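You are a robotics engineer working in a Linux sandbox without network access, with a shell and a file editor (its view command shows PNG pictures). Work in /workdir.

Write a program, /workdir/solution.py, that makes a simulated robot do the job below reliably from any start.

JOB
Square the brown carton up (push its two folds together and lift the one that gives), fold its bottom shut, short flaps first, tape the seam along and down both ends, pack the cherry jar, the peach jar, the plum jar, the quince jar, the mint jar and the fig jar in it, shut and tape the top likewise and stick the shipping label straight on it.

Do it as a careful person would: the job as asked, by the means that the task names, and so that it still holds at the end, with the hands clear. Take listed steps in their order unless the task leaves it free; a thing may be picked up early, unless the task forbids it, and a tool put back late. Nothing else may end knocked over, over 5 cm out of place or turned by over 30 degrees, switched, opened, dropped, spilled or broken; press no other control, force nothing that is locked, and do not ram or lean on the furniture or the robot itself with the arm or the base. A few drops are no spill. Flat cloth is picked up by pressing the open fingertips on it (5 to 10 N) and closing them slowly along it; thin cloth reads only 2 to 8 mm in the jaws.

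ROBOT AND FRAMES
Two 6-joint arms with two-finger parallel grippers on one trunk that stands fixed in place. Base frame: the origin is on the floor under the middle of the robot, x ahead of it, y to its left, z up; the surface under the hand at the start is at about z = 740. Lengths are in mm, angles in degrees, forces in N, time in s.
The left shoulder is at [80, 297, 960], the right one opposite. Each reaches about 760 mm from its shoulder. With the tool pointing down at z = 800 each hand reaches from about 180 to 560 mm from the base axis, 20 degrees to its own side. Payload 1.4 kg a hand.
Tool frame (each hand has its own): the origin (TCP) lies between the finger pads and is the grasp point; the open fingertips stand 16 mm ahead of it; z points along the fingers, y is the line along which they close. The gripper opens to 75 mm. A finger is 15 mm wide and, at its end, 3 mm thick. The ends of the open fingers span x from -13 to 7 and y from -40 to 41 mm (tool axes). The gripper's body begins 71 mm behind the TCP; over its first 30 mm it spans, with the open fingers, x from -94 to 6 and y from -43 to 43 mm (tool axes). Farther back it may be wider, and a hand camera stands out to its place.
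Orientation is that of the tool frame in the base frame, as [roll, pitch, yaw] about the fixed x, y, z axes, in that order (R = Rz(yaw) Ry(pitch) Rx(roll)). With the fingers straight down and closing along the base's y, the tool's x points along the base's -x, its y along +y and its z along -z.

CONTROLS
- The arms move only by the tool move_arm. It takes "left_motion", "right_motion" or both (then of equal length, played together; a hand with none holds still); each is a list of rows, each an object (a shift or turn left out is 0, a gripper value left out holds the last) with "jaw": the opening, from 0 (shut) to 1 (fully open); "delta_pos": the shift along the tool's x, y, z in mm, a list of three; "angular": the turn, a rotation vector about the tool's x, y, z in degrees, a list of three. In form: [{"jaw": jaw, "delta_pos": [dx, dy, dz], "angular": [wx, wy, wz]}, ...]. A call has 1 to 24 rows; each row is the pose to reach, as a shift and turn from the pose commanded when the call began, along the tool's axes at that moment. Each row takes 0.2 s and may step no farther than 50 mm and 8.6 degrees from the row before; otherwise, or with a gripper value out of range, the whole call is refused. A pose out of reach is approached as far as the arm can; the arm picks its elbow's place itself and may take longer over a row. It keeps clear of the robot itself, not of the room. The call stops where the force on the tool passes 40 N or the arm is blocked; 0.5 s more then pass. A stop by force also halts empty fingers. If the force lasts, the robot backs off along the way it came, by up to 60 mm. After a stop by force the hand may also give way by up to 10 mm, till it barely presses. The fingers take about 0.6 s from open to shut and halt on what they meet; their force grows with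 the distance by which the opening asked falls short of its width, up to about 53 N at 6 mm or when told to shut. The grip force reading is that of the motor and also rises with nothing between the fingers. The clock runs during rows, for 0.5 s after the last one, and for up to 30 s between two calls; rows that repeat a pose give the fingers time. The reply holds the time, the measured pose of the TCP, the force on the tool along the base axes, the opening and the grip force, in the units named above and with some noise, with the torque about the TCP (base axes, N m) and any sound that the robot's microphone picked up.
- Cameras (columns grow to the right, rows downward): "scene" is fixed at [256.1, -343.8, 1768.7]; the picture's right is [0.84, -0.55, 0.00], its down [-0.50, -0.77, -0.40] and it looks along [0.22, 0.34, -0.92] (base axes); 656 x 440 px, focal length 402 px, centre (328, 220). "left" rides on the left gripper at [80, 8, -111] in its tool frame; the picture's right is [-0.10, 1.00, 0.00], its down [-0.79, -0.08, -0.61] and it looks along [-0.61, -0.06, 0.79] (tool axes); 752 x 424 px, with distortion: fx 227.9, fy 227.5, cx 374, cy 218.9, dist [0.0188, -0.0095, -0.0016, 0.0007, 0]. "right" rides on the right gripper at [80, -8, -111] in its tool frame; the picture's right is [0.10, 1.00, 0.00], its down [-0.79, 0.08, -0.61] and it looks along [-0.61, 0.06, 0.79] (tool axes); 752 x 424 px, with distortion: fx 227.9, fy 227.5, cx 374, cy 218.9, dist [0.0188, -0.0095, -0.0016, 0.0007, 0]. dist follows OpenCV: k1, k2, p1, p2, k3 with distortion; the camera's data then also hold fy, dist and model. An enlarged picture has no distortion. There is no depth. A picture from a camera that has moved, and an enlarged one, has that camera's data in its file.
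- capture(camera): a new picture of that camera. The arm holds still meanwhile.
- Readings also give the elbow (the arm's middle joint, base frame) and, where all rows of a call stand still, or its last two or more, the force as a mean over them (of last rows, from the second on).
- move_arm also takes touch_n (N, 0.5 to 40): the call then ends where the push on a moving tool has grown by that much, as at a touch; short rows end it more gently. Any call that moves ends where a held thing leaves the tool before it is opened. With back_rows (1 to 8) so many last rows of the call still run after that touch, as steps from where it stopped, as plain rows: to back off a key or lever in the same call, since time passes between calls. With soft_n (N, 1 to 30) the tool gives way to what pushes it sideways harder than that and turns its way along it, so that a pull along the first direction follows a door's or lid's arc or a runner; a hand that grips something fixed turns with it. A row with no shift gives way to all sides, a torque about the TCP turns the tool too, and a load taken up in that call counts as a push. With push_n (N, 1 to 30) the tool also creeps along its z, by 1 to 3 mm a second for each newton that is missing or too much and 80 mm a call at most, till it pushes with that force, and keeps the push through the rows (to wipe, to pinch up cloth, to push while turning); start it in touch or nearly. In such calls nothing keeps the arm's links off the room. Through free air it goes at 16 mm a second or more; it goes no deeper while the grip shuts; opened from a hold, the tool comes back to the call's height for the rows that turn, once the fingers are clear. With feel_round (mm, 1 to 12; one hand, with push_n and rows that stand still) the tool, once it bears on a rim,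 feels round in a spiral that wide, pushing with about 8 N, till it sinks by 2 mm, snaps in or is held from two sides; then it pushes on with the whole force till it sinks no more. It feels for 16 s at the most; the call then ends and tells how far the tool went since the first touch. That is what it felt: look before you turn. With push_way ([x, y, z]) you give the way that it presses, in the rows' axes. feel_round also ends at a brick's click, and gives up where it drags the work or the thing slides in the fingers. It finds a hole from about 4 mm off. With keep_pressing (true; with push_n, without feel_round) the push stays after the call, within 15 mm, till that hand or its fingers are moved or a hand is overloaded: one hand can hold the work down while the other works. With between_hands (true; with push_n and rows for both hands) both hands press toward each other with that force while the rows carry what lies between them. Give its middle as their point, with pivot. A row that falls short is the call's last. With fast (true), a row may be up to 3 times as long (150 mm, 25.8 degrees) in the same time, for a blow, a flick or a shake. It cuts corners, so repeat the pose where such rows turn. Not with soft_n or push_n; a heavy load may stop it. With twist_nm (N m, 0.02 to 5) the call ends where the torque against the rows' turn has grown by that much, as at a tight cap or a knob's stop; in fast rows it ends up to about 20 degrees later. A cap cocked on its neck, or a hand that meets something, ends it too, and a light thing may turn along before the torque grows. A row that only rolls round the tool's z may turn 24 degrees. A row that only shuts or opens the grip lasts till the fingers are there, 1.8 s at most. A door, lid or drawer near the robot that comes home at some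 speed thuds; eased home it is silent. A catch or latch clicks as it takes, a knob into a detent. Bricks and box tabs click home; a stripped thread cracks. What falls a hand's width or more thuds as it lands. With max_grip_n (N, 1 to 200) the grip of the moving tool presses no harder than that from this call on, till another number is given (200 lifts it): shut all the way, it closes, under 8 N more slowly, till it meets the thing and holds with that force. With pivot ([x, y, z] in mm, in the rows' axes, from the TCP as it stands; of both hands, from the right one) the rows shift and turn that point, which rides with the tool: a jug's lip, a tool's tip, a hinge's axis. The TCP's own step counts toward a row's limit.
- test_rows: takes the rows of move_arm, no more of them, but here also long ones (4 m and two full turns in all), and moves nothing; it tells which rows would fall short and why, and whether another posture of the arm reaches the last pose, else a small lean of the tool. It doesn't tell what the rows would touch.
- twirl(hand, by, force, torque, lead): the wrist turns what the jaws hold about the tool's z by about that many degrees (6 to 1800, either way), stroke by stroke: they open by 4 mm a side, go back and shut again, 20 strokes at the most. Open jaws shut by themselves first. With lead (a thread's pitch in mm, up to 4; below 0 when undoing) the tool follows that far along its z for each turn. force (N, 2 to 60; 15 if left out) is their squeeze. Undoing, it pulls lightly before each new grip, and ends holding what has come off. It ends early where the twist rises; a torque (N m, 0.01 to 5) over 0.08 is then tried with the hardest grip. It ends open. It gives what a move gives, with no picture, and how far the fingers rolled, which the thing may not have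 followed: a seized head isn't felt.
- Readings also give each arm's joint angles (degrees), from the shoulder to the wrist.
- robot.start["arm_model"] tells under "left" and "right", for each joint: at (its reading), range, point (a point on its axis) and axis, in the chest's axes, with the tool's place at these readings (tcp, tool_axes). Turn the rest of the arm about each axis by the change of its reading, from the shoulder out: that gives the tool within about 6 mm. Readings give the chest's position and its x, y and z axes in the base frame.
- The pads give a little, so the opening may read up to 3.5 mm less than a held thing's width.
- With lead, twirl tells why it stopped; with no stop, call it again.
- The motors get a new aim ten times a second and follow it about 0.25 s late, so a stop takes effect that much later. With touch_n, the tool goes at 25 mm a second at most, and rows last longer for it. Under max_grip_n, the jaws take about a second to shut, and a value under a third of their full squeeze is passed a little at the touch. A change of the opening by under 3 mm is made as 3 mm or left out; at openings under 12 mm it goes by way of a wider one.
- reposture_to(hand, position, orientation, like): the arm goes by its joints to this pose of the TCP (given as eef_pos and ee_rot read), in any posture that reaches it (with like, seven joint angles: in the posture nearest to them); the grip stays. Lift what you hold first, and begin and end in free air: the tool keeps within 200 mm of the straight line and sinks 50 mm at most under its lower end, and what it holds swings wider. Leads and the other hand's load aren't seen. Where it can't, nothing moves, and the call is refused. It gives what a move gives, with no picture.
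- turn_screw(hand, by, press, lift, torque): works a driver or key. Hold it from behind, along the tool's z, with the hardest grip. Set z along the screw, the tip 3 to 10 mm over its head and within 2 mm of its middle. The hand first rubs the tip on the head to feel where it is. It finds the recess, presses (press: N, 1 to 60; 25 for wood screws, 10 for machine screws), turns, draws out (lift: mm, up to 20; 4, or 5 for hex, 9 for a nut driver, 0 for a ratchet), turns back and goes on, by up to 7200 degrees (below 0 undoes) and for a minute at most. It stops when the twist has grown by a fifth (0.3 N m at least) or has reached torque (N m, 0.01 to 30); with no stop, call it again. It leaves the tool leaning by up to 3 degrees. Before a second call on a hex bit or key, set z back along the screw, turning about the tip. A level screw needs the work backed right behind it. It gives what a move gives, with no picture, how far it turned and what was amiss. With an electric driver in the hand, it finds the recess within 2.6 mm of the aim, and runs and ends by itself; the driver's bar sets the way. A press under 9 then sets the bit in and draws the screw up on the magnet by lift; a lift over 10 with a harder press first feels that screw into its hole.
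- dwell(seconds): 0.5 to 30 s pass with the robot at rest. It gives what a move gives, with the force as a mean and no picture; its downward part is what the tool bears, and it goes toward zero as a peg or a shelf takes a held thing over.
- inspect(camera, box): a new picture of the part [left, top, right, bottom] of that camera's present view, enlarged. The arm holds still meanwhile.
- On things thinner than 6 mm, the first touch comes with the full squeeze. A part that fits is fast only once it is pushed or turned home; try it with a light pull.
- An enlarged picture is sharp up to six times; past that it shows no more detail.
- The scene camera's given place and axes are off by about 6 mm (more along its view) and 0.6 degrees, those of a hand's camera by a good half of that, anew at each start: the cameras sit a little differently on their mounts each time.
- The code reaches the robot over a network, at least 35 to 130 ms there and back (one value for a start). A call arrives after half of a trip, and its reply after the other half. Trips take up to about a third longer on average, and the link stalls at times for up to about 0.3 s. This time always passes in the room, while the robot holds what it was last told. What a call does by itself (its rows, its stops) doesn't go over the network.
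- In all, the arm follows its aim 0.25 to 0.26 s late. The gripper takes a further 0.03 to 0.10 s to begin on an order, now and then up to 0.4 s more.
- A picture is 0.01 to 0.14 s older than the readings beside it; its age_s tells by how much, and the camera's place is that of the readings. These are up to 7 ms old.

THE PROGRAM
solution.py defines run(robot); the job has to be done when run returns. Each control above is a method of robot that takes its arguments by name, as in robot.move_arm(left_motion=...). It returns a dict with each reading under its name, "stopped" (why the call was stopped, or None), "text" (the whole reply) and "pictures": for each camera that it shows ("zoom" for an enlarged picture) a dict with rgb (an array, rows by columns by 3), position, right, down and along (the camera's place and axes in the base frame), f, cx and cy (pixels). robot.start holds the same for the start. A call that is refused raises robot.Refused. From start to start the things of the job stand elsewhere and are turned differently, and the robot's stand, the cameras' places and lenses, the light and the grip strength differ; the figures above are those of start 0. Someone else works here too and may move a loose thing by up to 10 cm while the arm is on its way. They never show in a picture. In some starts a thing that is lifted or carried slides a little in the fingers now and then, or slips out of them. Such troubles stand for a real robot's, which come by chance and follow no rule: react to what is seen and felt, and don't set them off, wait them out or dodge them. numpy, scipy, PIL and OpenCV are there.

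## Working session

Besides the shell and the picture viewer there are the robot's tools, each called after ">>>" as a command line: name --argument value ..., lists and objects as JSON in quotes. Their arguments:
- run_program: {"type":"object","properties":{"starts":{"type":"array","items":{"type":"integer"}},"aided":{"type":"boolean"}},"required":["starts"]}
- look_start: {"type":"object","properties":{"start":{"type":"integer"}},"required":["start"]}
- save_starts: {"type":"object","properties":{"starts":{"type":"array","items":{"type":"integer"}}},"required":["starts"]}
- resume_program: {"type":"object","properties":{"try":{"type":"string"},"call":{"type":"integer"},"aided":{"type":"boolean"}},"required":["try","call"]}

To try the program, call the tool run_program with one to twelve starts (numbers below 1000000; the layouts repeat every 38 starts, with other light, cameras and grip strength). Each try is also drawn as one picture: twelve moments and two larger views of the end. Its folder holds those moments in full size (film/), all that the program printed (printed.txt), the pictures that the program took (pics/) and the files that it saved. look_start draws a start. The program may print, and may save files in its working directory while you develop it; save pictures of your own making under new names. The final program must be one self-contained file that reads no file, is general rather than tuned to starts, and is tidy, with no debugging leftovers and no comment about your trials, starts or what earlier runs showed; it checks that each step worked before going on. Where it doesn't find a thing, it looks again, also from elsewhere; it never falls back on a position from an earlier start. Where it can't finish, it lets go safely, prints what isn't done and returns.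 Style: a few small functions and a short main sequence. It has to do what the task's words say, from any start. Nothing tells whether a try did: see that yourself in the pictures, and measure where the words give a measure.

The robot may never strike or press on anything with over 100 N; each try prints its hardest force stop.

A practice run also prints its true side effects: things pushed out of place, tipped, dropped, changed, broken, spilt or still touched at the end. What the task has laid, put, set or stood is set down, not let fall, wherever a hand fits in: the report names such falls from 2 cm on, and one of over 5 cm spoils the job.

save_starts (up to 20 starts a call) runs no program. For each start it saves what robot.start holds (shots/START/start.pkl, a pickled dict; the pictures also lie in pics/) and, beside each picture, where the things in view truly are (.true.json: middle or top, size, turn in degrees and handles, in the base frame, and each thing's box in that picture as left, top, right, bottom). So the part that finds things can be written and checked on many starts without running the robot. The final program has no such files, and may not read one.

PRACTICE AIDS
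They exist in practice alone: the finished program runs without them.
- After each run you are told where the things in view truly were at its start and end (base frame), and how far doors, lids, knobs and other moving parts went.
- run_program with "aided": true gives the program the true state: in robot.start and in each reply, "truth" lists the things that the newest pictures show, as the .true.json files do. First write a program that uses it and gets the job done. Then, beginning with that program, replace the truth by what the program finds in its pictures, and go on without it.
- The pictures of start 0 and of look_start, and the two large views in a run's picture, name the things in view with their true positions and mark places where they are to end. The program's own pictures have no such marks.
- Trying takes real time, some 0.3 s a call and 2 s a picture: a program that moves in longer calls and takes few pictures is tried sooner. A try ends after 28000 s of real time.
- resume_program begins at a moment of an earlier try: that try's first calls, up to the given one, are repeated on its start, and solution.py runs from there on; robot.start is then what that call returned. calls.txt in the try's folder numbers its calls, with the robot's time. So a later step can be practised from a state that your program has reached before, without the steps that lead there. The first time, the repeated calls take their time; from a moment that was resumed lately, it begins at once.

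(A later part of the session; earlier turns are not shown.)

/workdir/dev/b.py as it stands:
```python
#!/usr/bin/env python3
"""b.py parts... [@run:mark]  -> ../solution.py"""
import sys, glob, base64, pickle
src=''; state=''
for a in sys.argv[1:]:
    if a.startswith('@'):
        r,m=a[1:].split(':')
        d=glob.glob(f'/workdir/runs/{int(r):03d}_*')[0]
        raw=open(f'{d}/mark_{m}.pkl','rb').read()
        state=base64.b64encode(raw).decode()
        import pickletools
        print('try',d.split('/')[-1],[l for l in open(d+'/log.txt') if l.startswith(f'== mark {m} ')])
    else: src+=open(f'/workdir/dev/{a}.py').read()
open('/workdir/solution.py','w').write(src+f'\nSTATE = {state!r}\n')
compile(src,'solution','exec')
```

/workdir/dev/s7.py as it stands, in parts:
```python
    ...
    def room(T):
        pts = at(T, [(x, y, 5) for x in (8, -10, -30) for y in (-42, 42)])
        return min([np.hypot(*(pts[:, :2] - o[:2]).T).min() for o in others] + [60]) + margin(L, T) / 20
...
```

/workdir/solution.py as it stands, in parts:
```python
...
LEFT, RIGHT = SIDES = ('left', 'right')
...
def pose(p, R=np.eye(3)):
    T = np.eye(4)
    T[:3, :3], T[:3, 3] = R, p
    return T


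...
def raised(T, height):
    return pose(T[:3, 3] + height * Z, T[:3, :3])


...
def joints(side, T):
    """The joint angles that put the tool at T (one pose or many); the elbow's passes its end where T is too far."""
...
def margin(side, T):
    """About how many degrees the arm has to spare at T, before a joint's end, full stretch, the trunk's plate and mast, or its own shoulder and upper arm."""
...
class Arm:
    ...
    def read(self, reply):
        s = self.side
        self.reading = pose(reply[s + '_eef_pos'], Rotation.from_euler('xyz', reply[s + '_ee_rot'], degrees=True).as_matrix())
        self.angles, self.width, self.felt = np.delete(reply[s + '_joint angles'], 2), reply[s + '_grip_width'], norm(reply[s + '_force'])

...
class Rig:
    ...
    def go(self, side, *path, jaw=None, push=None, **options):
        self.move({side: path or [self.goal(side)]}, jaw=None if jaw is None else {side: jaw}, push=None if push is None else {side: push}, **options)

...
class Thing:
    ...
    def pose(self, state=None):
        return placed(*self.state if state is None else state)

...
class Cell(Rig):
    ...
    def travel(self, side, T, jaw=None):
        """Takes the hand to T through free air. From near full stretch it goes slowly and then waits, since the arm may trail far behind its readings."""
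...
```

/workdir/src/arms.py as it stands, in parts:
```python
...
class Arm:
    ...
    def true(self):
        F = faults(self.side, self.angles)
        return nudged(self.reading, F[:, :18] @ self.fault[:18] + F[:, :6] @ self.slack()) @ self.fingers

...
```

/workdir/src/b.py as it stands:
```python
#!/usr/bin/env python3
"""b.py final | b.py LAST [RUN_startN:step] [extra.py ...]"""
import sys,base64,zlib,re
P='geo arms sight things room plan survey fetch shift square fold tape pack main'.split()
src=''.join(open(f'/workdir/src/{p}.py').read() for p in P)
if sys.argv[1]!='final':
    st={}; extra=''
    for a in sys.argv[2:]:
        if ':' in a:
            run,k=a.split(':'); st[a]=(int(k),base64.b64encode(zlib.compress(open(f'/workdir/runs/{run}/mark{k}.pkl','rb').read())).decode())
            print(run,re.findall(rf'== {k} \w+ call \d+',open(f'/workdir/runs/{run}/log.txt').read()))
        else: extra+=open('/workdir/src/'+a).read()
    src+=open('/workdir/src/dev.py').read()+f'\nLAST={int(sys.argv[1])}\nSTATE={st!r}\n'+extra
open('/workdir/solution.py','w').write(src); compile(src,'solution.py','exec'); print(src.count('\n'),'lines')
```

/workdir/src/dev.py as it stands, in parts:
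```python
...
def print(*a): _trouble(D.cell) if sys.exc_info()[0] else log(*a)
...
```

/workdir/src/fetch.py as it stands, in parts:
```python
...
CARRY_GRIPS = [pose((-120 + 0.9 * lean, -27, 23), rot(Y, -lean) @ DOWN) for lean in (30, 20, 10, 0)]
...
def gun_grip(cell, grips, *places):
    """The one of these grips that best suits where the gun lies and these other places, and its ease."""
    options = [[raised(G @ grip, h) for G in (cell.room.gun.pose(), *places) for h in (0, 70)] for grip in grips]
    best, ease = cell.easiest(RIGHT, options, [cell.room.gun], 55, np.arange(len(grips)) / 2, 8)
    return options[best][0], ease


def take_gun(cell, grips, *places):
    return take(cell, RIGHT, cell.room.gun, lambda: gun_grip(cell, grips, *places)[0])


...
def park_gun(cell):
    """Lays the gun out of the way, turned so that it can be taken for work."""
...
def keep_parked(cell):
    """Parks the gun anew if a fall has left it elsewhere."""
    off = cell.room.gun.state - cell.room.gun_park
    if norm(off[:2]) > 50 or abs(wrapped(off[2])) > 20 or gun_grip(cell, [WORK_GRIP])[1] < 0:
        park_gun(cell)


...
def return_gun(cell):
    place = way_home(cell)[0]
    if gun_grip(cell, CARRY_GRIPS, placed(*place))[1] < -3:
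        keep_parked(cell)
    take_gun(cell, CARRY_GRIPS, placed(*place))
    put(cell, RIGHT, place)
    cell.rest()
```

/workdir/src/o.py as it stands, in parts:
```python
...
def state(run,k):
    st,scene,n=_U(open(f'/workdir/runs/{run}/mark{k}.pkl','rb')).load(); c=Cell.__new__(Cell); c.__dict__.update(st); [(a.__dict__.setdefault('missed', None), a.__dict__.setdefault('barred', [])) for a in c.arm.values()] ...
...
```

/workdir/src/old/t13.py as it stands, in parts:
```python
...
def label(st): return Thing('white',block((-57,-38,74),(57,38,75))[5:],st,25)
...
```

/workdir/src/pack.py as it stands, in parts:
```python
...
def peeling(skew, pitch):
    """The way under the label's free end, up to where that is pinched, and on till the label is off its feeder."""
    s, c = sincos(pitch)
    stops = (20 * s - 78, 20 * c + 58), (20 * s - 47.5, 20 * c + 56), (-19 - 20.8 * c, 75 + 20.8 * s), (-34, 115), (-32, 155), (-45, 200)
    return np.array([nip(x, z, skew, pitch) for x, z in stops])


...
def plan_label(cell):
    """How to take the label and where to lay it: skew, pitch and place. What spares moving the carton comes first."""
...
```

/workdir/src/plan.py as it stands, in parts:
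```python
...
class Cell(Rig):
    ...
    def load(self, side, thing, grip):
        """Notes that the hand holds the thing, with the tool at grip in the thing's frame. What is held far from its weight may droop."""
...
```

```bash
cd /workdir/src; grep -n "SKEWS" pack.py | head; sed -n '/^SKEWS/,$p' pack.py; cat main.py
```

```text
51:SKEWS = (-60, -45, -30, -15, -1, 1, 15, 30, 45)
83:    for skew in SKEWS:
SKEWS = (-60, -45, -30, -15, -1, 1, 15, 30, 45)
LABEL_PLACES = [placed(0, y, yaw, TOP) for y in (-32, 32) for yaw in (0, 180)]


def nip(x, z, skew, pitch=30):
    """The fingertips here, to hold the label's end by its faces. They point along x, turned by skew and down by pitch, with their broad backs trailing."""
    return held((x, 0, z), rot(Y, pitch) @ rot(Z, skew) @ frame(X, -np.sign(skew) * Y))


def peeling(skew, pitch):
    """The way under the label's free end, up to where that is pinched, and on till the label is off its feeder."""
    s, c = sincos(pitch)
    stops = (20 * s - 78, 20 * c + 58), (20 * s - 47.5, 20 * c + 56), (-19 - 20.8 * c, 75 + 20.8 * s), (-34, 115), (-32, 155), (-45, 200)
    return np.array([nip(x, z, skew, pitch) for x, z in stops])


def laying(skew):
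    """The way that lays the drooping label down from its far end on, and then leaves it."""
    return np.array([nip(x, z, skew) for x, z in ((0, 90), (-6, 68), (-22, 45), (-31, 28), (-39, 6), (-41, 12), (-53, 18), (-76, 26), (-78, 70))])


def dab(place, x, height=0):
    return touching(place[:3, 3] + (x, 0, height), rot(X, 20) @ rot(Y, -25) @ DOWN)


def label_needs(place, skew):
    return [*place @ laying(skew)[::2], dab(place, 38), dab(place, -38)]


def plan_label(cell):
    """How to take the label and where to lay it: skew, pitch and place. What spares moving the carton comes first."""
    label, carton, plans = cell.room.label, cell.room.carton, []
    for skew in SKEWS:
        steep, taking = cell.easiest(RIGHT, [label.pose() @ peeling(skew, pitch) for pitch in (30, 45)], [label], 40, vec(0, 2), 8)
        k, giving = cell.easiest(RIGHT, level(carton) @ np.array([label_needs(place, skew) for place in LABEL_PLACES]), [carton], 0, np.arange(4) / 2, 8)
        plans.append((merit(min(taking, max(giving, giving / 50 - 3)), 8) - steep - abs(abs(skew) - 30) / 30, skew, 30 + 15 * steep, LABEL_PLACES[k]))
    return max(plans, key=lambda plan: plan[0])[1:]


def on_feeder(cell):
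    label = cell.room.label
    return refind([cell.look(RIGHT, at(label.pose(), (0, 0, 75)), 260)], label)


def peel_label(cell):
    """Brings the carton within reach, and takes the label. The jaws prise it loose little by little; its jump as it comes free may read as a slip."""
    label = cell.room.label
    skew, pitch, place = plan_label(cell)
    bring(cell, [(RIGHT, T) for T in label_needs(place, skew)], enough=2)
    if not on_feeder(cell):
        raise Trouble('the label is not on its feeder')
    way = label.pose() @ peeling(skew, pitch)
    cell.travel(RIGHT, way[0], jaw=40)
    cell.go(RIGHT, *way[1:3], step=4)
    label.laying = skew, place
    for width in (28, 18, 12, 6, 0):
        with suppress(Trouble):
            cell.grip(RIGHT, width)
    cell.go(RIGHT, way[3], step=5)
    cell.go(RIGHT, *way[4:], step=10)


def lay_label(cell, F, skew, place):
    way = F @ place @ laying(skew)
    cell.go(RIGHT, *sweep(RIGHT, cell.goal(RIGHT), raised(way[0], 30)), way[0])
    cell.go(RIGHT, *way[1:5], step=4)
    cell.go(RIGHT, way[5], jaw=12, hold=2)
    cell.go(RIGHT, *way[6:8], step=4)
    cell.go(RIGHT, way[8], step=15)
    cell.travel(RIGHT, F @ dab(place, 38, 40), jaw=0)
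    for x in (38, 0, -38):
        cell.press({RIGHT: [F @ dab(place, x, 20), F @ dab(place, x)]}, {RIGHT: -10 * Z})
        cell.lift(20, RIGHT)


def label_skew(cell, views):
    """By how much the label is askew on the carton's top, or None if the views do not show it there."""
    yaw = cell.room.carton.state[2]
    label = StuckLabel(cell.room.carton.state[:3])
    return abs(wrapped(label.state[2] - yaw, 90)) if refind(views, label) else None


def stick_label(cell):
    """After a trouble, a label that was pinched and has left its feeder is not fetched again."""
    room = cell.room
    room.kept = room.gun_home.solids()
    if not room.label.laying or on_feeder(cell):
        peel_label(cell)
    lay_label(cell, level(room.carton), *room.label.laying)
    askew = label_skew(cell, see_carton(cell))
    if askew is None or askew > 12:
        raise Trouble('the label does not lie straight on the carton')


# ---------------------------------------------------------------- the job

STEPS = [survey, clear_jars, park_gun, square_up, fold_bottom_shorts, fold_bottom_longs, tape_seam, turn_over,
         pack_jars, fold_top_shorts, fold_top_longs, tape_seam, stick_label, return_gun]


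def back_off(cell, side):
    """Lets a hand's push go, and takes the hand out of the work; it draws back farther from card that it pinches."""
    arm = cell.arm[side]
    for _ in range(3):
        pinching = 1 < arm.width < 8
        ways = [raised(arm.true() @ pose((0, 0, -back)), up) for back, up in (((55, 0), (45, 25), (35, 60)) if pinching else ((10, 60), (40, 30), (50, 0), (0, 0)))]
        with suppress(Trouble):
            cell.go(side, arm.true(), push=0 * Z, jaw=None if arm.thing or arm.width < 1 else arm.width + 20, hold=2)
            cell.go(side, max(ways, key=lambda T: min(margin(side, T), 2)), step=15)
        if not pinching or cell.grip(side, 0) < 1:
            return


def let_go(cell):
    """Gets both hands clear and empty, and finds what they have missed or lost."""
    for side, arm in cell.arm.items():
        if arm.thing and abs(arm.width - arm.thing.width) > 8:
            arm.missed, T = arm.thing, arm.true() @ inv(arm.grip)
            cell.release(side, (*T[:2, 3], bearing(T[:3, 0])), 40)
        back_off(cell, side)
    for side in (RIGHT, LEFT):
        with suppress(Trouble):
            if not cell.arm[side].thing and not cell.arm[side].missed:
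                cell.rest(side)
    for side, arm in cell.arm.items():
        if arm.missed:
            (seek_jar if isinstance(arm.missed, Jar) else seek_gun)(cell, side, arm.missed)
        elif isinstance(arm.thing, Jar):
            follow_jars(cell, side)
            store_jar(cell, side)
        elif arm.thing:
            put(cell, side, arm.thing.state)
        arm.missed = None
        arm.unload()


def attempt(cell, step, tries=14):
    """Does a step; after a trouble it clears up and tries again. Returns whether the step was done."""
    for arm in cell.arm.values():
        arm.barred.clear()
    for k in range(tries):
        try:
            if k:
                let_go(cell)
            if k and cell.room.gun_home:
                see_carton(cell)
            step(cell)
            return True
        except (Trouble, cell.robot.Refused) as trouble:
            print(f'{step.__name__}: {trouble}')
    return False


def run(robot):
    cell = Cell(robot)
    for k, step in enumerate(STEPS):
        if not attempt(cell, step):
            attempt(cell, let_go, 3)
            if cell.room.gun_park is not None:
                attempt(cell, return_gun, 2)
            print('not done:', ', '.join(left.__name__ for left in STEPS[k:]))
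            return
```

```bash
cd /workdir; ls runs | grep ^135; for s in 118 122 126; do echo == $s; head -c 2500 runs/135_start$s/printed.txt; done
```

```text
135_start107
135_start117
135_start118
135_start119
135_start120
135_start121
135_start122
135_start123
135_start124
135_start125
135_start126
135_start98
== 118
return_gun: stopped in row 8 (right hand): the held thing left the tool; the commanded pose is now the measured one
return_gun: the right hand cannot reach its work
return_gun: the right hand cannot reach its work
return_gun: the right hand cannot reach its work
return_gun: the right hand cannot reach its work
return_gun: the right hand cannot reach its work
return_gun: the right hand cannot reach its work
return_gun: the right hand cannot reach its work
return_gun: the right hand cannot reach its work
return_gun: the right hand cannot reach its work
return_gun: the right hand cannot reach its work
return_gun: the right hand cannot reach its work
return_gun: the right hand cannot reach its work
return_gun: the right hand cannot reach its work
return_gun: the right hand cannot reach its work
return_gun: the right hand cannot reach its work
not done: return_gun
== 122
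square_up: stopped in row 4 (right hand): the force on the tool passed its limit at 43 N (the readings are from after the stop); the commanded pose is now the measured one
tape_seam: stopped in row 6 (right hand): the held thing left the tool; the commanded pose is now the measured one
return_gun: the right hand cannot reach its work
return_gun: the right hand cannot reach its work
return_gun: the right hand cannot reach its work
return_gun: the right hand cannot reach its work
return_gun: the right hand cannot reach its work
return_gun: the right hand cannot reach its work
return_gun: the right hand cannot reach its work
return_gun: the right hand cannot reach its work
return_gun: the right hand cannot reach its work
return_gun: the right hand cannot reach its work
return_gun: the right hand cannot reach its work
return_gun: the right hand cannot reach its work
return_gun: the right hand cannot reach its work
return_gun: the right hand cannot reach its work
return_gun: the right hand cannot reach its work
return_gun: the right hand cannot reach its work
not done: return_gun
== 126
stick_label: stopped in row 3 (right hand): the force on the tool passed its limit at 71 N (the readings are from after the stop); the commanded pose is now the measured one
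stick_label: stopped in row 3 (right hand): the force on the tool passed its limit at 61 N (the readings are from after the stop); the commanded pose is now the measured one
stick_label: stopped in row 3 (right hand): the force on the tool passed its limit at 103 N (the readings are from after the stop); the commanded pose is now the measured one
stick_label: stopped in row 3 (right hand): the force on the tool passed its limit at 70 N (the readings are from after the stop); the commanded pose is now the measured one
stick_label: stopped in row 3 (right hand): the force on the tool passed its limit at 60 N (the readings are from after the stop); the commanded pose is now the measured one
stick_label: stopped in row 3 (right hand): the force on the tool passed its limit at 81 N (the readings are from after the stop); the commanded pose is now the measured one
stick_label: stopped in row 3 (right hand): the force on the tool passed its limit at 76 N (the readings are from after the stop); the commanded pose is now the measured one
stick_label: stopped in row 3 (right hand): the force on the tool passed its limit at 77 N (the readings are from after the stop); the commanded pose is now the measured one
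stick_label: stopped in row 3 (right hand): the force on the tool passed its limit at 68 N (the readings are from after the stop); the commanded pose is now the measured one
stick_label: stopped in row 3 (right hand): the force on the tool passed its limit at 59 N (the readings are from after the stop); the commanded pose is now the measured one
stick_label: stopped in row 3 (right hand): the force on the tool passed its limit at 112 N (the readings are from after the stop); the commanded pose is now the measured one
stick_label: stopped in row 3 (right hand): the force on the tool passed its limit at 80 N (the readings are from after the stop); the commanded pose is now the measured one
stick_label: stopped in row 3 (right hand): the force on the tool passed its limit at 62 N (the readings are from after the stop); the commanded pose is now the measured one
stick_label: stopped in row 3 (right hand): the force on the tool passed its limit at 81 N (the readings are from after the stop); the commanded pose is now the measured one
not done: stick_label, return_gun
```

```bash
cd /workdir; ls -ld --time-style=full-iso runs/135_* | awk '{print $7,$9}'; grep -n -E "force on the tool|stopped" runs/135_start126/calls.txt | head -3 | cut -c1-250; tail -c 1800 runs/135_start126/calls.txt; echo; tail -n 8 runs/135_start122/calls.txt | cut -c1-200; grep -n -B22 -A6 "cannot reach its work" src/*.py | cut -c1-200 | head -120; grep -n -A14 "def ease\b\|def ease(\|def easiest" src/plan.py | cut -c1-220
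```

```text
22:59:50.620758248 runs/135_start107
23:00:59.948755135 runs/135_start117
23:01:35.252753549 runs/135_start118
23:00:18.292757006 runs/135_start119
22:58:45.420761176 runs/135_start120
22:58:07.140762896 runs/135_start121
23:01:51.764752808 runs/135_start122
23:00:16.652757079 runs/135_start123
23:02:19.368751568 runs/135_start124
23:00:28.172756562 runs/135_start125
22:59:56.439089136 runs/135_start126
23:00:55.328755342 runs/135_start98
 reposture_to
778 1473.3 s move_arm
779 1474.7 s move_arm
780 1475.8 s move_arm
781 1477.4 s move_arm
782 1480.3 s move_arm
783 1481.5 s move_arm
784 1481.5 s capture
785 1481.6 s capture
786 1485.5 s move_arm
787 1485.5 s capture
788 1491.1 s move_arm
789 1492.8 s move_arm
790 1493.5 s reposture_to
791 1494.3 s reposture_to
792 1495.4 s move_arm
793 1496.8 s move_arm
794 1497.9 s move_arm
795 1499.5 s move_arm
796 1502.3 s move_arm
797 1503.4 s move_arm
798 1503.5 s capture
799 1503.5 s capture
800 1507.4 s move_arm
801 1507.5 s capture
802 1513.2 s move_arm
803 1513.9 s reposture_to
804 1514.6 s move_arm
805 1515.8 s move_arm
806 1516.5 s reposture_to
807 1517.2 s reposture_to
808 1518.4 s move_arm
809 1519.7 s move_arm
810 1520.9 s move_arm
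811 1522.4 s move_arm
812 1525.2 s move_arm
813 1526.3 s move_arm
814 1526.4 s capture
815 1526.4 s capture
816 1530.4 s move_arm
817 1530.4 s capture
818 1535.9 s move_arm
819 1537.0 s move_arm
820 1537.7 s reposture_to
821 1538.5 s reposture_to
822 1539.6 s move_arm
823 1541.0 s move_arm
824 1542.1 s move_arm
825 1543.7 s move_arm
826 1546.5 s move_arm
827 1547.6 s move_arm
828 1547.6 s capture
829 1547.7 s capture
830 1551.6 s move_arm
831 1551.6 s capture
832 1557.1 s move_arm
833 1558.2 s move_arm
834 1559.0 s reposture_to
835 1559.7 s reposture_to
836 1560.9 s move_arm
837 1562.2 s move_arm
838 1563.4 s move_arm
839 1564.9 s move_arm
840 1567.7 s move_arm
841 1568.8 s move_arm
842 1572.2 s move_arm
843 1572.3 s capture
844 1573.4 s move_arm
845 1573.4 s capture
846 1575.6 s move_arm
847 1577.3 s move_arm
848 1578.2 s move_arm
849 1585.2 s move_arm
850 1587.1 s move_arm
851 1587.9 s reposture_to
852 1588.7 s move_arm
853 1590.6 s move_arm
854 1592.0 s move_arm
855 1593.3 s move_arm
856 1594.7 s move_arm
857 1597.7 s move_arm

892 1750.2 s move_arm
893 1751.4 s move_arm
894 1753.0 s move_arm
895 1754.3 s move_arm
896 1754.4 s capture
897 1760.0 s move_arm
898 1760.2 s capture
899 1760.3 s capture
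src/plan.py-74-        barred = [norm(at(poses, marks) - at(T, marks), axis=-1).max(-1) / 3 - 12 for T in self.arm[side].barred]
src/plan.py-75-        return np.min([margin(side, poses), self.room.clearance(centres, but, radii) / 2, (centres[..., 24:, 2].min(-1) - TABLE + 6) / 2, *barred], 0)
src/plan.py-76-
src/plan.py-77-    def easiest(self, side, options, but=(), width=0, costs=0, enough=15):
src/plan.py-78-        """The index and ease of the best of these options, each of which is some poses that are all needed."""
src/plan.py-79-        eases = self.ease(side, np.array(options), but, width).min(1)
src/plan.py-80-        best = (merit(eases, enough) - costs).argmax()
src/plan.py-81-        return best, eases[best]
src/plan.py-82-
src/plan.py-83-    def freedom(self, side, poses, width):
src/plan.py-84-        """How far the arm and its load keep from the table, the things and the other arm at each pose."""
src/plan.py-85-        other = self.arm[OTHER[side]]
src/plan.py-86-        centres, radii = own = limb(side, poses, width, self.arm[side].load)
src/plan.py-87-        gaps = self.room.clearance(centres, (), radii), centres[..., 2].min(-1) - TABLE, apart(own, limb(other.side, other.goal, other.jaw, other.load)) - 25
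src/plan.py-88-        return np.min(gaps, 0)
src/plan.py-89-
src/plan.py-90-    def travel(self, side, T, jaw=None):
src/plan.py-91-        """Takes the hand to T through free air. From near full stretch it goes slowly and then waits, since the arm may trail far behind its readings."""
src/plan.py-92-        A, width = self.goal(side), max(self.arm[side].jaw, jaw or 0)
src/plan.py-93-        if norm(gap(A, T)) < 0.1 and jaw in (None, self.arm[side].jaw):
src/plan.py-94-            return
src/plan.py-95-        if margin(side, T) < -6:
src/plan.py:96:            raise Trouble(f'the {side} hand cannot reach its work')
src/plan.py-97-        exits, entries = [[[]] + [[B] for B in (raised(E, 40), raised(E, 90), raised(E, 160), E @ pose((0, 0, -70)), pose((0, 110 * SIGN[side], 30)) @ E,
src/plan.py-98-                                                sweep(side, E, REST[side], 2)[0]) if margin(side, B) > 3] for E in (A, T)]
src/plan.py-99-
src/plan.py-100-        def rated(stops):
src/plan.py-101-            path = np.array([P for a, b in zip([A] + stops, stops + [T]) for P in sweep(side, a, b)])
src/plan.py-102-            room = np.minimum(self.freedom(side, path, width), 6 * margin(side, path) + 10)
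71:    def ease(self, side, poses, but=(), width=0):
72-        """About how many degrees or double millimetres the arm has to spare at each pose, before its limits, the table, a thing or a pose that it failed to reach."""
73-        (centres, radii), marks = limb(side, poses, width), [0 * Z, WRIST, LENS]
74-        barred = [norm(at(poses, marks) - at(T, marks), axis=-1).max(-1) / 3 - 12 for T in self.arm[side].barred]
75-        return np.min([margin(side, poses), self.room.clearance(centres, but, radii) / 2, (centres[..., 24:, 2].min(-1) - TABLE + 6) / 2, *barred], 0)
76-
77:    def easiest(self, side, options, but=(), width=0, costs=0, enough=15):
78-        """The index and ease of the best of these options, each of which is some poses that are all needed."""
79-        eases = self.ease(side, np.array(options), but, width).min(1)
80-        best = (merit(eases, enough) - costs).argmax()
81-        return best, eases[best]
82-
83-    def freedom(self, side, poses, width):
84-        """How far the arm and its load keep from the table, the things and the other arm at each pose."""
85-        other = self.arm[OTHER[side]]
86-        centres, radii = own = limb(side, poses, width, self.arm[side].load)
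87-        gaps = self.room.clearance(centres, (), radii), centres[..., 2].min(-1) - TABLE, apart(own, limb(other.side, other.goal, other.jaw, other.load)) - 25
88-        return np.min(gaps, 0)
89-
90-    def travel(self, side, T, jaw=None):
91-        """Takes the hand to T through free air. From near full stretch it goes slowly and then waits, since the arm may trail far behind its readings."""
```

```bash
cd /workdir; ls runs/135_start126/film runs/135_start122/film | tr '\n' ' '; ls runs/135_start126/pics | tail -6; diff src/final_133.txt src/final_135.txt; cat src/o.py | head -40
```

```text
runs/135_start122/film: 00_0s.png 01_43s.png 02_126s.png 03_190s.png 04_273s.png 05_420s.png 06_587s.png 07_907s.png 08_1063s.png 09_1260s.png 10_1553s.png 11_1760s.png  runs/135_start126/film: 00_0s.png 01_41s.png 02_126s.png 03_184s.png 04_261s.png 05_367s.png 06_566s.png 07_787s.png 08_975s.png 09_1140s.png 10_1405s.png 11_1598s.png 889_right.json
889_right.png
902_right.json
902_right.png
904_right.json
904_right.png
164c164
<     """About how many degrees the arm has to spare at T, before a joint's end, full stretch, the trunk's plate and mast, or its own upper arm."""
---
>     """About how many degrees the arm has to spare at T, before a joint's end, full stretch, the trunk's plate and mast, or its own shoulder and upper arm."""
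172c172,173
<     return np.min([ends, (stretch - 3) / 2.2, trunk / 3, (norm(upper - parts[..., 2:, :], axis=-1).min(-1) - 93) / 3], 0)
---
>     own = np.minimum(norm(upper - parts[..., 2:, :], axis=-1).min(-1) - 93, norm(T[..., :3, 3] - SHOULDER[side], axis=-1) - 120)
>     return np.min([ends, (stretch - 3) / 2.2, trunk / 3, own / 3], 0)
994c995
<         """Takes the hand to T through free air."""
---
>         """Takes the hand to T through free air. From near full stretch it goes slowly and then waits, since the arm may trail far behind its readings."""
1014c1015,1016
<         self.go(side, *path, jaw=jaw, push=(0, 0, 0), step=45)
---
>         step, hold = (18, 15) if self.arm[side].angles[2] < 45 else (45, 0)
>         self.go(side, *path, jaw=jaw, push=(0, 0, 0), step=step, hold=hold)
2071c2073
< LABEL_PLACES = [placed(0, y, yaw, TOP) for y in (-38, 38) for yaw in (0, 180)]
---
> LABEL_PLACES = [placed(0, y, yaw, TOP) for y in (-32, 32) for yaw in (0, 180)]
2206c2208
< def attempt(cell, step, tries=10):
---
> def attempt(cell, step, tries=14):
"""offline: from o import *; cell = state('060_start0', 3)"""
import pickle, io, glob, json, time, types
_P='geo arms sight things room plan survey fetch shift square fold tape pack main'.split()
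exec(compile(''.join(open(f'/workdir/src/{p}.py').read() for p in _P),'sol','exec'))
np.set_printoptions(precision=1, suppress=True, linewidth=220)
class _U(pickle.Unpickler):
    def persistent_load(self, n): return globals()[n]
def state(run,k):
    st,scene,n=_U(open(f'/workdir/runs/{run}/mark{k}.pkl','rb')).load(); c=Cell.__new__(Cell); c.__dict__.update(st); [(a.__dict__.setdefault('missed', None), a.__dict__.setdefault('barred', [])) for a in c.arm.values()]; return c
def views_of(run,k=1):
    c=state(run,k); out=[]
    first={s:json.load(open(f'/workdir/runs/{run}/pics/000_{s}.json')) for s in SIDES}; c0=state(run,0)
    for f in sorted(glob.glob(f'/workdir/runs/{run}/pics/*.json'))[3:]:
        side=f[f.rindex('_')+1:-5]
        if side not in SIDES: continue
        p=json.load(open(f)); p['rgb']=cv2.imread(f[:-4]+'png')[:,:,::-1]; p={a:np.array(b) if isinstance(b,list) else b for a,b in p.items()}
        cam=lambda p: pose(p['position'],frame(vec(*p['along']),vec(*p['right'])))
        a=c.arm[side]; a.reading=a.told=cam(p)@inv(inv(c0.arm[side].reading)@cam(first[side])); a.angles=joints(side,a.reading); a.width=0
        o=c.arm[OTHER[side]]; o.reading=o.told=REST[o.side]; o.angles=joints(o.side,o.reading)
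        v=View(a,o,p); v.name=f[f.rindex('/')+1:-5]; out.append(v)
    return c,out
def mont(ims,cols,sc=1):
    ims=[cv2.resize(i,None,fx=sc,fy=sc,interpolation=cv2.INTER_AREA) for i in ims]
    while len(ims)%cols: ims.append(ims[0]*0)
    cv2.imwrite('/workdir/pics/a.png',np.vstack([np.hstack(ims[i:i+cols]) for i in range(0,len(ims),cols)]))
def bgr(v): return np.clip(v.rgb[:,:,::-1]*np.where(v.clear,1,.6)[...,None],0,255).astype(np.uint8)
def ortho(v,c,z,r=45,k=1.2):
    n=int(2*r*k); g=grid(np.linspace(r,-r,n),np.linspace(r,-r,n))+c[:2]; u,d=v.project(np.column_stack([g,np.full(len(g),z)]))
    return cv2.remap(bgr(v),u.reshape(n,n,2).astype('f4'),None,cv2.INTER_LINEAR)
def mkview(c,run,name):
    side=name.split('_')[1]; base=f'/workdir/runs/{run}/pics/{name}'
    p=json.load(open(base+'.json')); p['rgb']=cv2.imread(base+'.png')[:,:,::-1]; p={a:np.array(b) if isinstance(b,list) else b for a,b in p.items()}
    cam=lambda p: pose(p['position'],frame(vec(*p['along']),vec(*p['right'])))
    root=run if glob.glob(f'/workdir/runs/{run}/mark0.pkl') else max(r[14:-10] for r in glob.glob('/workdir/runs/*_'+run.split('_')[1]+'/mark0.pkl') if r[14:17]<=run[:3])
    first=json.load(open(f'/workdir/runs/{root}/pics/000_{side}.json')); c0=state(root,0)
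    a=c.arm[side]; a.reading=a.told=cam(p)@inv(inv(c0.arm[side].reading)@cam(first)); a.angles=joints(side,a.reading); a.width=0
    o=c.arm[OTHER[side]]; o.reading=o.told=REST[o.side]; o.angles=joints(o.side,o.reading)
    return View(a,o,p)
def drawn(v,things,crop=None):
    im=bgr(v)
```

```bash
cd /workdir/src && python3 - <<'E'
def sub(f,a,b):
    s=open(f).read(); assert s.count(a)==1,(f,a,s.count(a)); open(f,'w').write(s.replace(a,b))
sub('pack.py',"""    cell.travel(RIGHT, way[0], jaw=40)
    cell.go(RIGHT, *way[1:3], step=4)
""","""    try:
        cell.travel(RIGHT, way[0], jaw=40)
        cell.go(RIGHT, *way[1:3], step=4)
    except Trouble:
        cell.arm[RIGHT].barred.append(way[0])
        raise
""")
sub('fetch.py',"""[1] < -3:
        keep_parked(cell)
    take_gun(cell, CARRY_GRIPS""","""[1] < -3:
        park_gun(cell)
    take_gun(cell, CARRY_GRIPS""")
sub('main.py','''after a trouble it clears up and tries again. Returns whether the step was done."""
''','''after a trouble it clears up and tries again, but not after a third knock. Returns whether the step was done."""
    knocks = 0
''')
sub('main.py',"""            print(f'{step.__name__}: {trouble}')
""","""            print(f'{step.__name__}: {trouble}')
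            knocks += 'passed its limit' in str(trouble)
            if knocks == 3:
                break
""")
E
./b.py final && cp ../solution.py final_136.txt && python3 -m py_compile ../solution.py && diff final_135.txt final_136.txt | grep -c '^[<>]'
OMP_NUM_THREADS=1 timeout 20 python3 - <<'E'
from o import *
c=state('122_start64',12)
c.room.label.state[:]=(389,-437,-109)
for k in range(3):
    s,p,_=plan_label(c); W=c.room.label.pose()@peeling(s,p)
    print(s,p,margin(RIGHT,W),joints(RIGHT,W[0]),joints(RIGHT,W[2])); c.arm[RIGHT].barred.append(W[0])
c.arm[RIGHT].barred.clear(); c.room.label.state[:]=(389,-437,-109)
c.room.gun.state[:]=(504,-425,88)
print(gun_grip(c,CARRY_GRIPS)[1],gun_grip(c,[WORK_GRIP])[1],gun_grip(c,[WORK_GRIP]+SPARE_GRIPS)[1])
E
nproc
```

```text
2241 lines
16
30 30 [23.7 24.  24.  24.1 24.1 23.8] [ 14.6  40.  110.3  29.6 154.3  16. ] [ 10.4  34.4 118.   18.7 154.    6.2]
15 45 [40.2 41.1 41.1 39.  31.5 19.5] [  7.4  40.5  97.7  47.8 136.6  22.7] [  3.3  35.  102.4  44.2 136.9  16.8]
45 45 [26.6 23.3 23.3 23.4 23.1 24.6] [ 11.9  23.9 138.5 -17.3 142.4  -6.1] [  6.8  18.  142.8 -20.8 139.3 -12.7]
4.671075012430729 -24.593828381676108 9.839581461931648
2
```

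```bash
cd /workdir/src; OMP_NUM_THREADS=1 timeout 25 python3 - <<'E'
from o import *
import copy
for n in (8,4):
    t=json.load(open(glob.glob(f'/workdir/shots/{n}/pics/*scene.true.json')[0]))
    t=t if isinstance(t,list) else t.get('things',t)
    print(n,[str(x)[:230] for x in t if 'gun' in str(x)[:80]])
c=state('122_start64',13)
print(c.room.gun_home.state,c.room.gun_park,c.room.gun.state)
for s in (122,118):
    for f in sorted(glob.glob(f'/workdir/runs/135_start{s}/pics/*.json'))[-7:]:
        p=json.load(open(f)); print(s,f[-15:],np.round(p['position']),np.round(p['along'],2))
E
cd /workdir; python3 - <<'E'
import cv2,glob,numpy as np
fs=[sorted(glob.glob(f'/workdir/runs/135_start{s}/film/*.png'))[-1] for s in (122,118,126)]+[sorted(glob.glob(f'/workdir/runs/135_start{s}/pics/*_right.png'))[-1] for s in (122,118)]+[sorted(glob.glob('/workdir/runs/135_start126/pics/*_right.png'))[-3]]
ims=[cv2.resize(cv2.imread(f),(640,400)) for f in fs]
cv2.imwrite('pics/a.png',np.vstack([np.hstack(ims[:3]),np.hstack(ims[3:])]))
E
sed -n '770,802p' runs/135_start126/calls.txt | tr '\n' ';' | head -c 300; echo; grep -n -A32 "    def go(" src/arms.py | cut -c1-200; grep -n -B3 -A12 "reposture_to" src/*.py | grep -v final | cut -c1-200 | head -60
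```

```text
8 []
4 []
[ 507.1 -239.4    4. ] [ 305. -555.   10.] [ 305. -555.   10.]
122 s/941_left.json [ 219.  348. 1122.] [ 0.4 -0.9 -0.3]
122 /942_right.json [ 216. -352. 1122.] [ 0.4  0.9 -0.3]
122 /948_right.json [ 198. -374. 1160.] [ 0.4  0.9 -0.3]
122 /950_right.json [ 409. -317. 1085.] [ 0.3 -0.6 -0.8]
122 /956_right.json [ 407. -319. 1153.] [ 0.3 -0.6 -0.8]
122 s/958_left.json [ 220.  347. 1122.] [ 0.4 -0.9 -0.3]
122 /959_right.json [ 220. -351. 1122.] [ 0.4  0.9 -0.3]
118 /860_right.json [ 216. -353. 1124.] [ 0.4  0.8 -0.3]
118 s/867_left.json [ 220.  342. 1129.] [ 0.4 -0.8 -0.3]
118 /868_right.json [ 216. -353. 1124.] [ 0.4  0.8 -0.3]
118 s/875_left.json [ 220.  342. 1128.] [ 0.4 -0.8 -0.3]
118 /876_right.json [ 216. -352. 1124.] [ 0.4  0.8 -0.3]
118 s/889_left.json [ 219.  342. 1128.] [ 0.4 -0.8 -0.3]
118 /890_right.json [ 216. -353. 1123.] [ 0.4  0.8 -0.3]
770 1459.9 s capture;771 1459.9 s capture;772 1463.8 s move_arm;773 1463.8 s capture;774 1469.6 s move_arm;775 1470.7 s move_arm;776 1471.4 s reposture_to;777 1472.2 s reposture_to;778 1473.3 s move_arm;779 1474.7 s move_arm;780 1475.8 s move_arm;781 1477.4 s move_arm;782 1480.3 s move_arm;783 1481.
145:    def go(self, side, *path, jaw=None, push=None, **options):
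146-        self.move({side: path or [self.goal(side)]}, jaw=None if jaw is None else {side: jaw}, push=None if push is None else {side: push}, **options)
147-
148-    def press(self, paths, pushes, step=6):
149-        """Brings the tools into touch, and only then builds up their pushes."""
150-        self.move(paths, step)
151-        self.move({s: [self.goal(s)] * 3 for s in pushes}, push=pushes)
152-
153-    def touch_down(self, side, T, heights, most=np.inf):
154-        """Lowers the tool through these heights over T until something bears it. Returns how far above T that is."""
155-        arm = self.arm[side]
156-        for height in heights:
157-            self.go(side, raised(T, height), step=3)
158-            if arm.behind()[2] < -3.5 or arm.force()[2] < -9 or arm.felt > most:
159-                break
160-        return height - arm.behind()[2]
161-
162-    def lift(self, height, *sides):
163-        """Takes the tools' pushes off, and only then lifts them."""
164-        self.move({s: [self.goal(s)] * 2 for s in sides}, push=dict.fromkeys(sides, 0 * Z))
165-        self.move({s: raised(self.goal(s), height) for s in sides}, step=15)
166-
167-    def grip(self, side, width, **options):
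168-        self.go(side, jaw=width, hold=3, **options)
169-        return self.arm[side].width
170-
171-
172-def sweep(side, A, B, count=None):
173-    """A way from A to B on which the joints turn evenly."""
174-    a, b = joints(side, A), joints(side, B)
175-    count = count or int(max(np.abs(b - a).max() / 6, norm(gap(A, B)[:3]) / 35, norm(gap(A, B)[3:]) / 6.5)) + 1
176-    return [chain(side, a + (b - a) * k / count)[2] for k in range(1, count)] + [B]
src/arms.py-88-        """Makes the commanded pose known again: it is where the hand is."""
src/arms.py-89-        T = self.arm[side].told = self.arm[side].reading
src/arms.py-90-        with suppress(self.robot.Refused):
src/arms.py:91:            self.call('reposture_to', hand=side, position=T[:3, 3].tolist(), orientation=Rotation.from_matrix(T[:3, :3]).as_euler('xyz', degrees=True).tolist())
src/arms.py-92-
src/arms.py-93-    def rows(self, paths, pushes, step):
src/arms.py-94-        """Cuts the hands' paths into rows; each holds the hands' goals and the poses to command for them."""
src/arms.py-95-        legs = max(map(len, paths.values()))
src/arms.py-96-        paths = {s: [self.goal(s)] + path + path[-1:] * (legs - len(path)) for s, path in paths.items()}
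src/arms.py-97-
src/arms.py-98-        def pieces(starts, ends, shift, swing):
src/arms.py-99-            gaps = np.array([gap(starts[s], ends[s]) for s in paths])
src/arms.py-100-            count = int(max(norm(gaps[:, :3], axis=1).max() / shift, norm(gaps[:, 3:], axis=1).max() / swing) - 1e-6) + 1
src/arms.py-101-            return [(k / count, {s: between(starts[s], ends[s], k / count) for s in paths}) for k in range(1, count + 1)]
src/arms.py-102-
src/arms.py-103-        last, rows = {s: self.arm[s].told for s in paths}, []
```

View /workdir/pics/a.png

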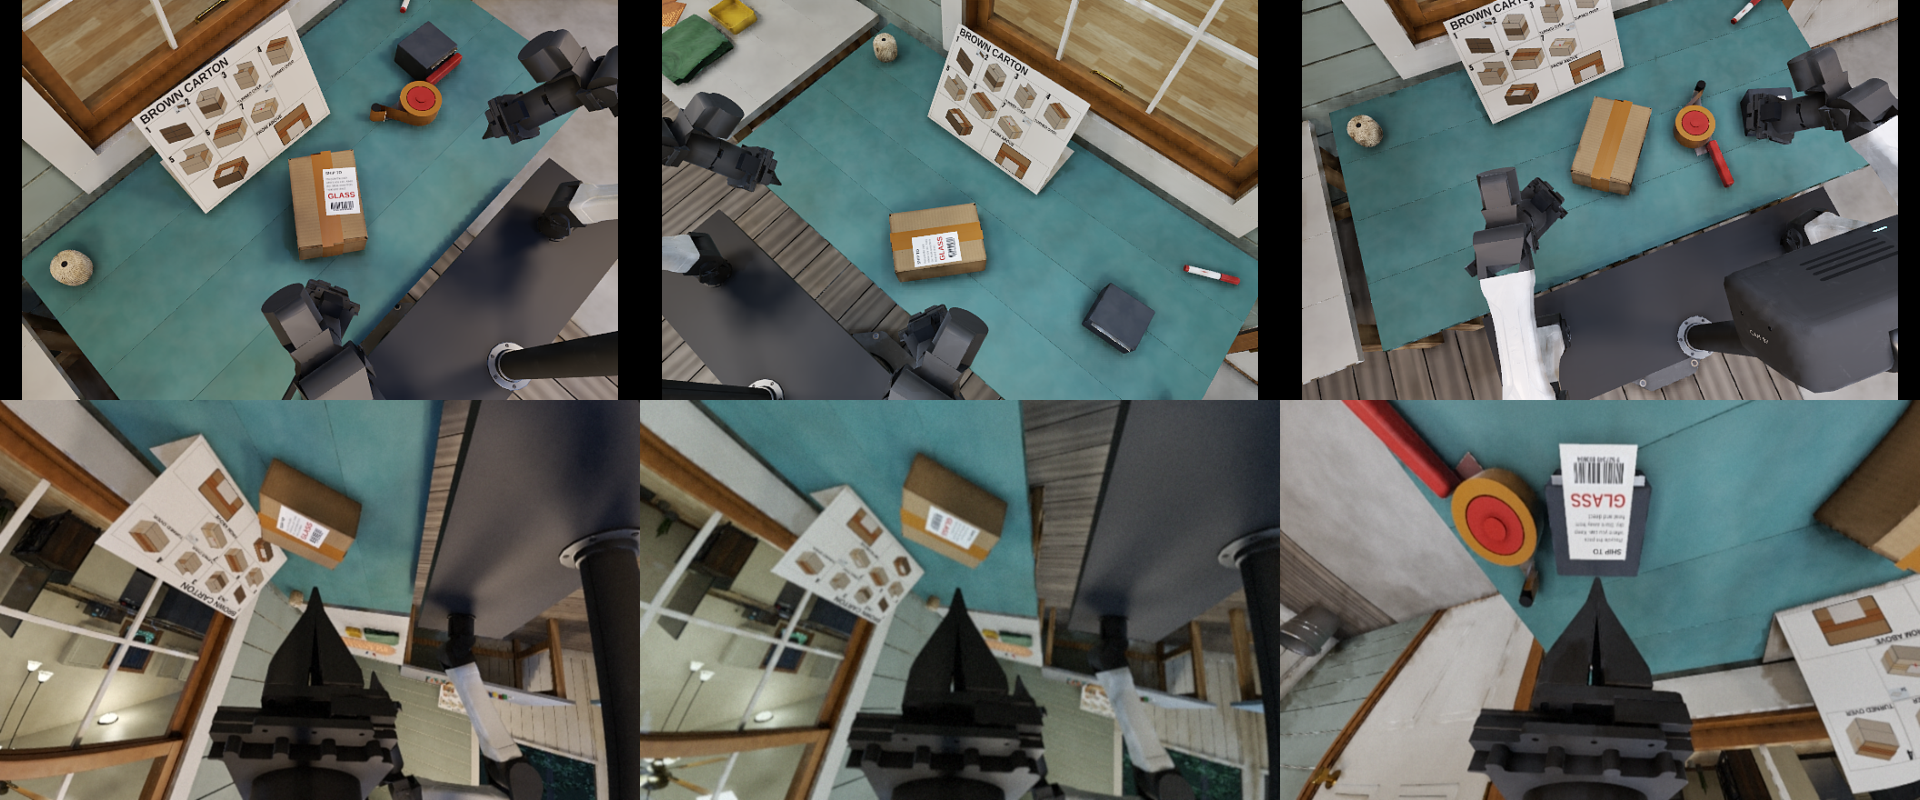

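```bash
cd /workdir/src && python3 - <<'E'
def sub(f,a,b):
    s=open(f).read(); assert s.count(a)==1,(f,a,s.count(a)); open(f,'w').write(s.replace(a,b))
sub('fetch.py',"""[1] < -3:
        park_gun(cell)
    take_gun(cell, CARRY_GRIPS""","""[1] < -3:
        keep_parked(cell)
    take_gun(cell, CARRY_GRIPS""")
sub('pack.py',"""        cell.travel(RIGHT, way[0], jaw=40)
""","""        cell.travel(RIGHT, raised(way[0], 70), jaw=40)
        cell.go(RIGHT, way[0], step=6)
""")
E
./b.py final && cp ../solution.py final_136.txt && python3 -m py_compile ../solution.py && diff final_135.txt final_136.txt
```

```text
2242 lines
2124,2125c2124,2130
<     cell.travel(RIGHT, way[0], jaw=40)
<     cell.go(RIGHT, *way[1:3], step=4)
---
>     try:
>         cell.travel(RIGHT, raised(way[0], 70), jaw=40)
>         cell.go(RIGHT, way[0], step=6)
>         cell.go(RIGHT, *way[1:3], step=4)
>     except Trouble:
>         cell.arm[RIGHT].barred.append(way[0])
>         raise
2209c2214,2215
<     """Does a step; after a trouble it clears up and tries again. Returns whether the step was done."""
---
>     """Does a step; after a trouble it clears up and tries again, but not after a third knock. Returns whether the step was done."""
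>     knocks = 0
2221a2228,2230
>             knocks += 'passed its limit' in str(trouble)
>             if knocks == 3:
>                 break
```

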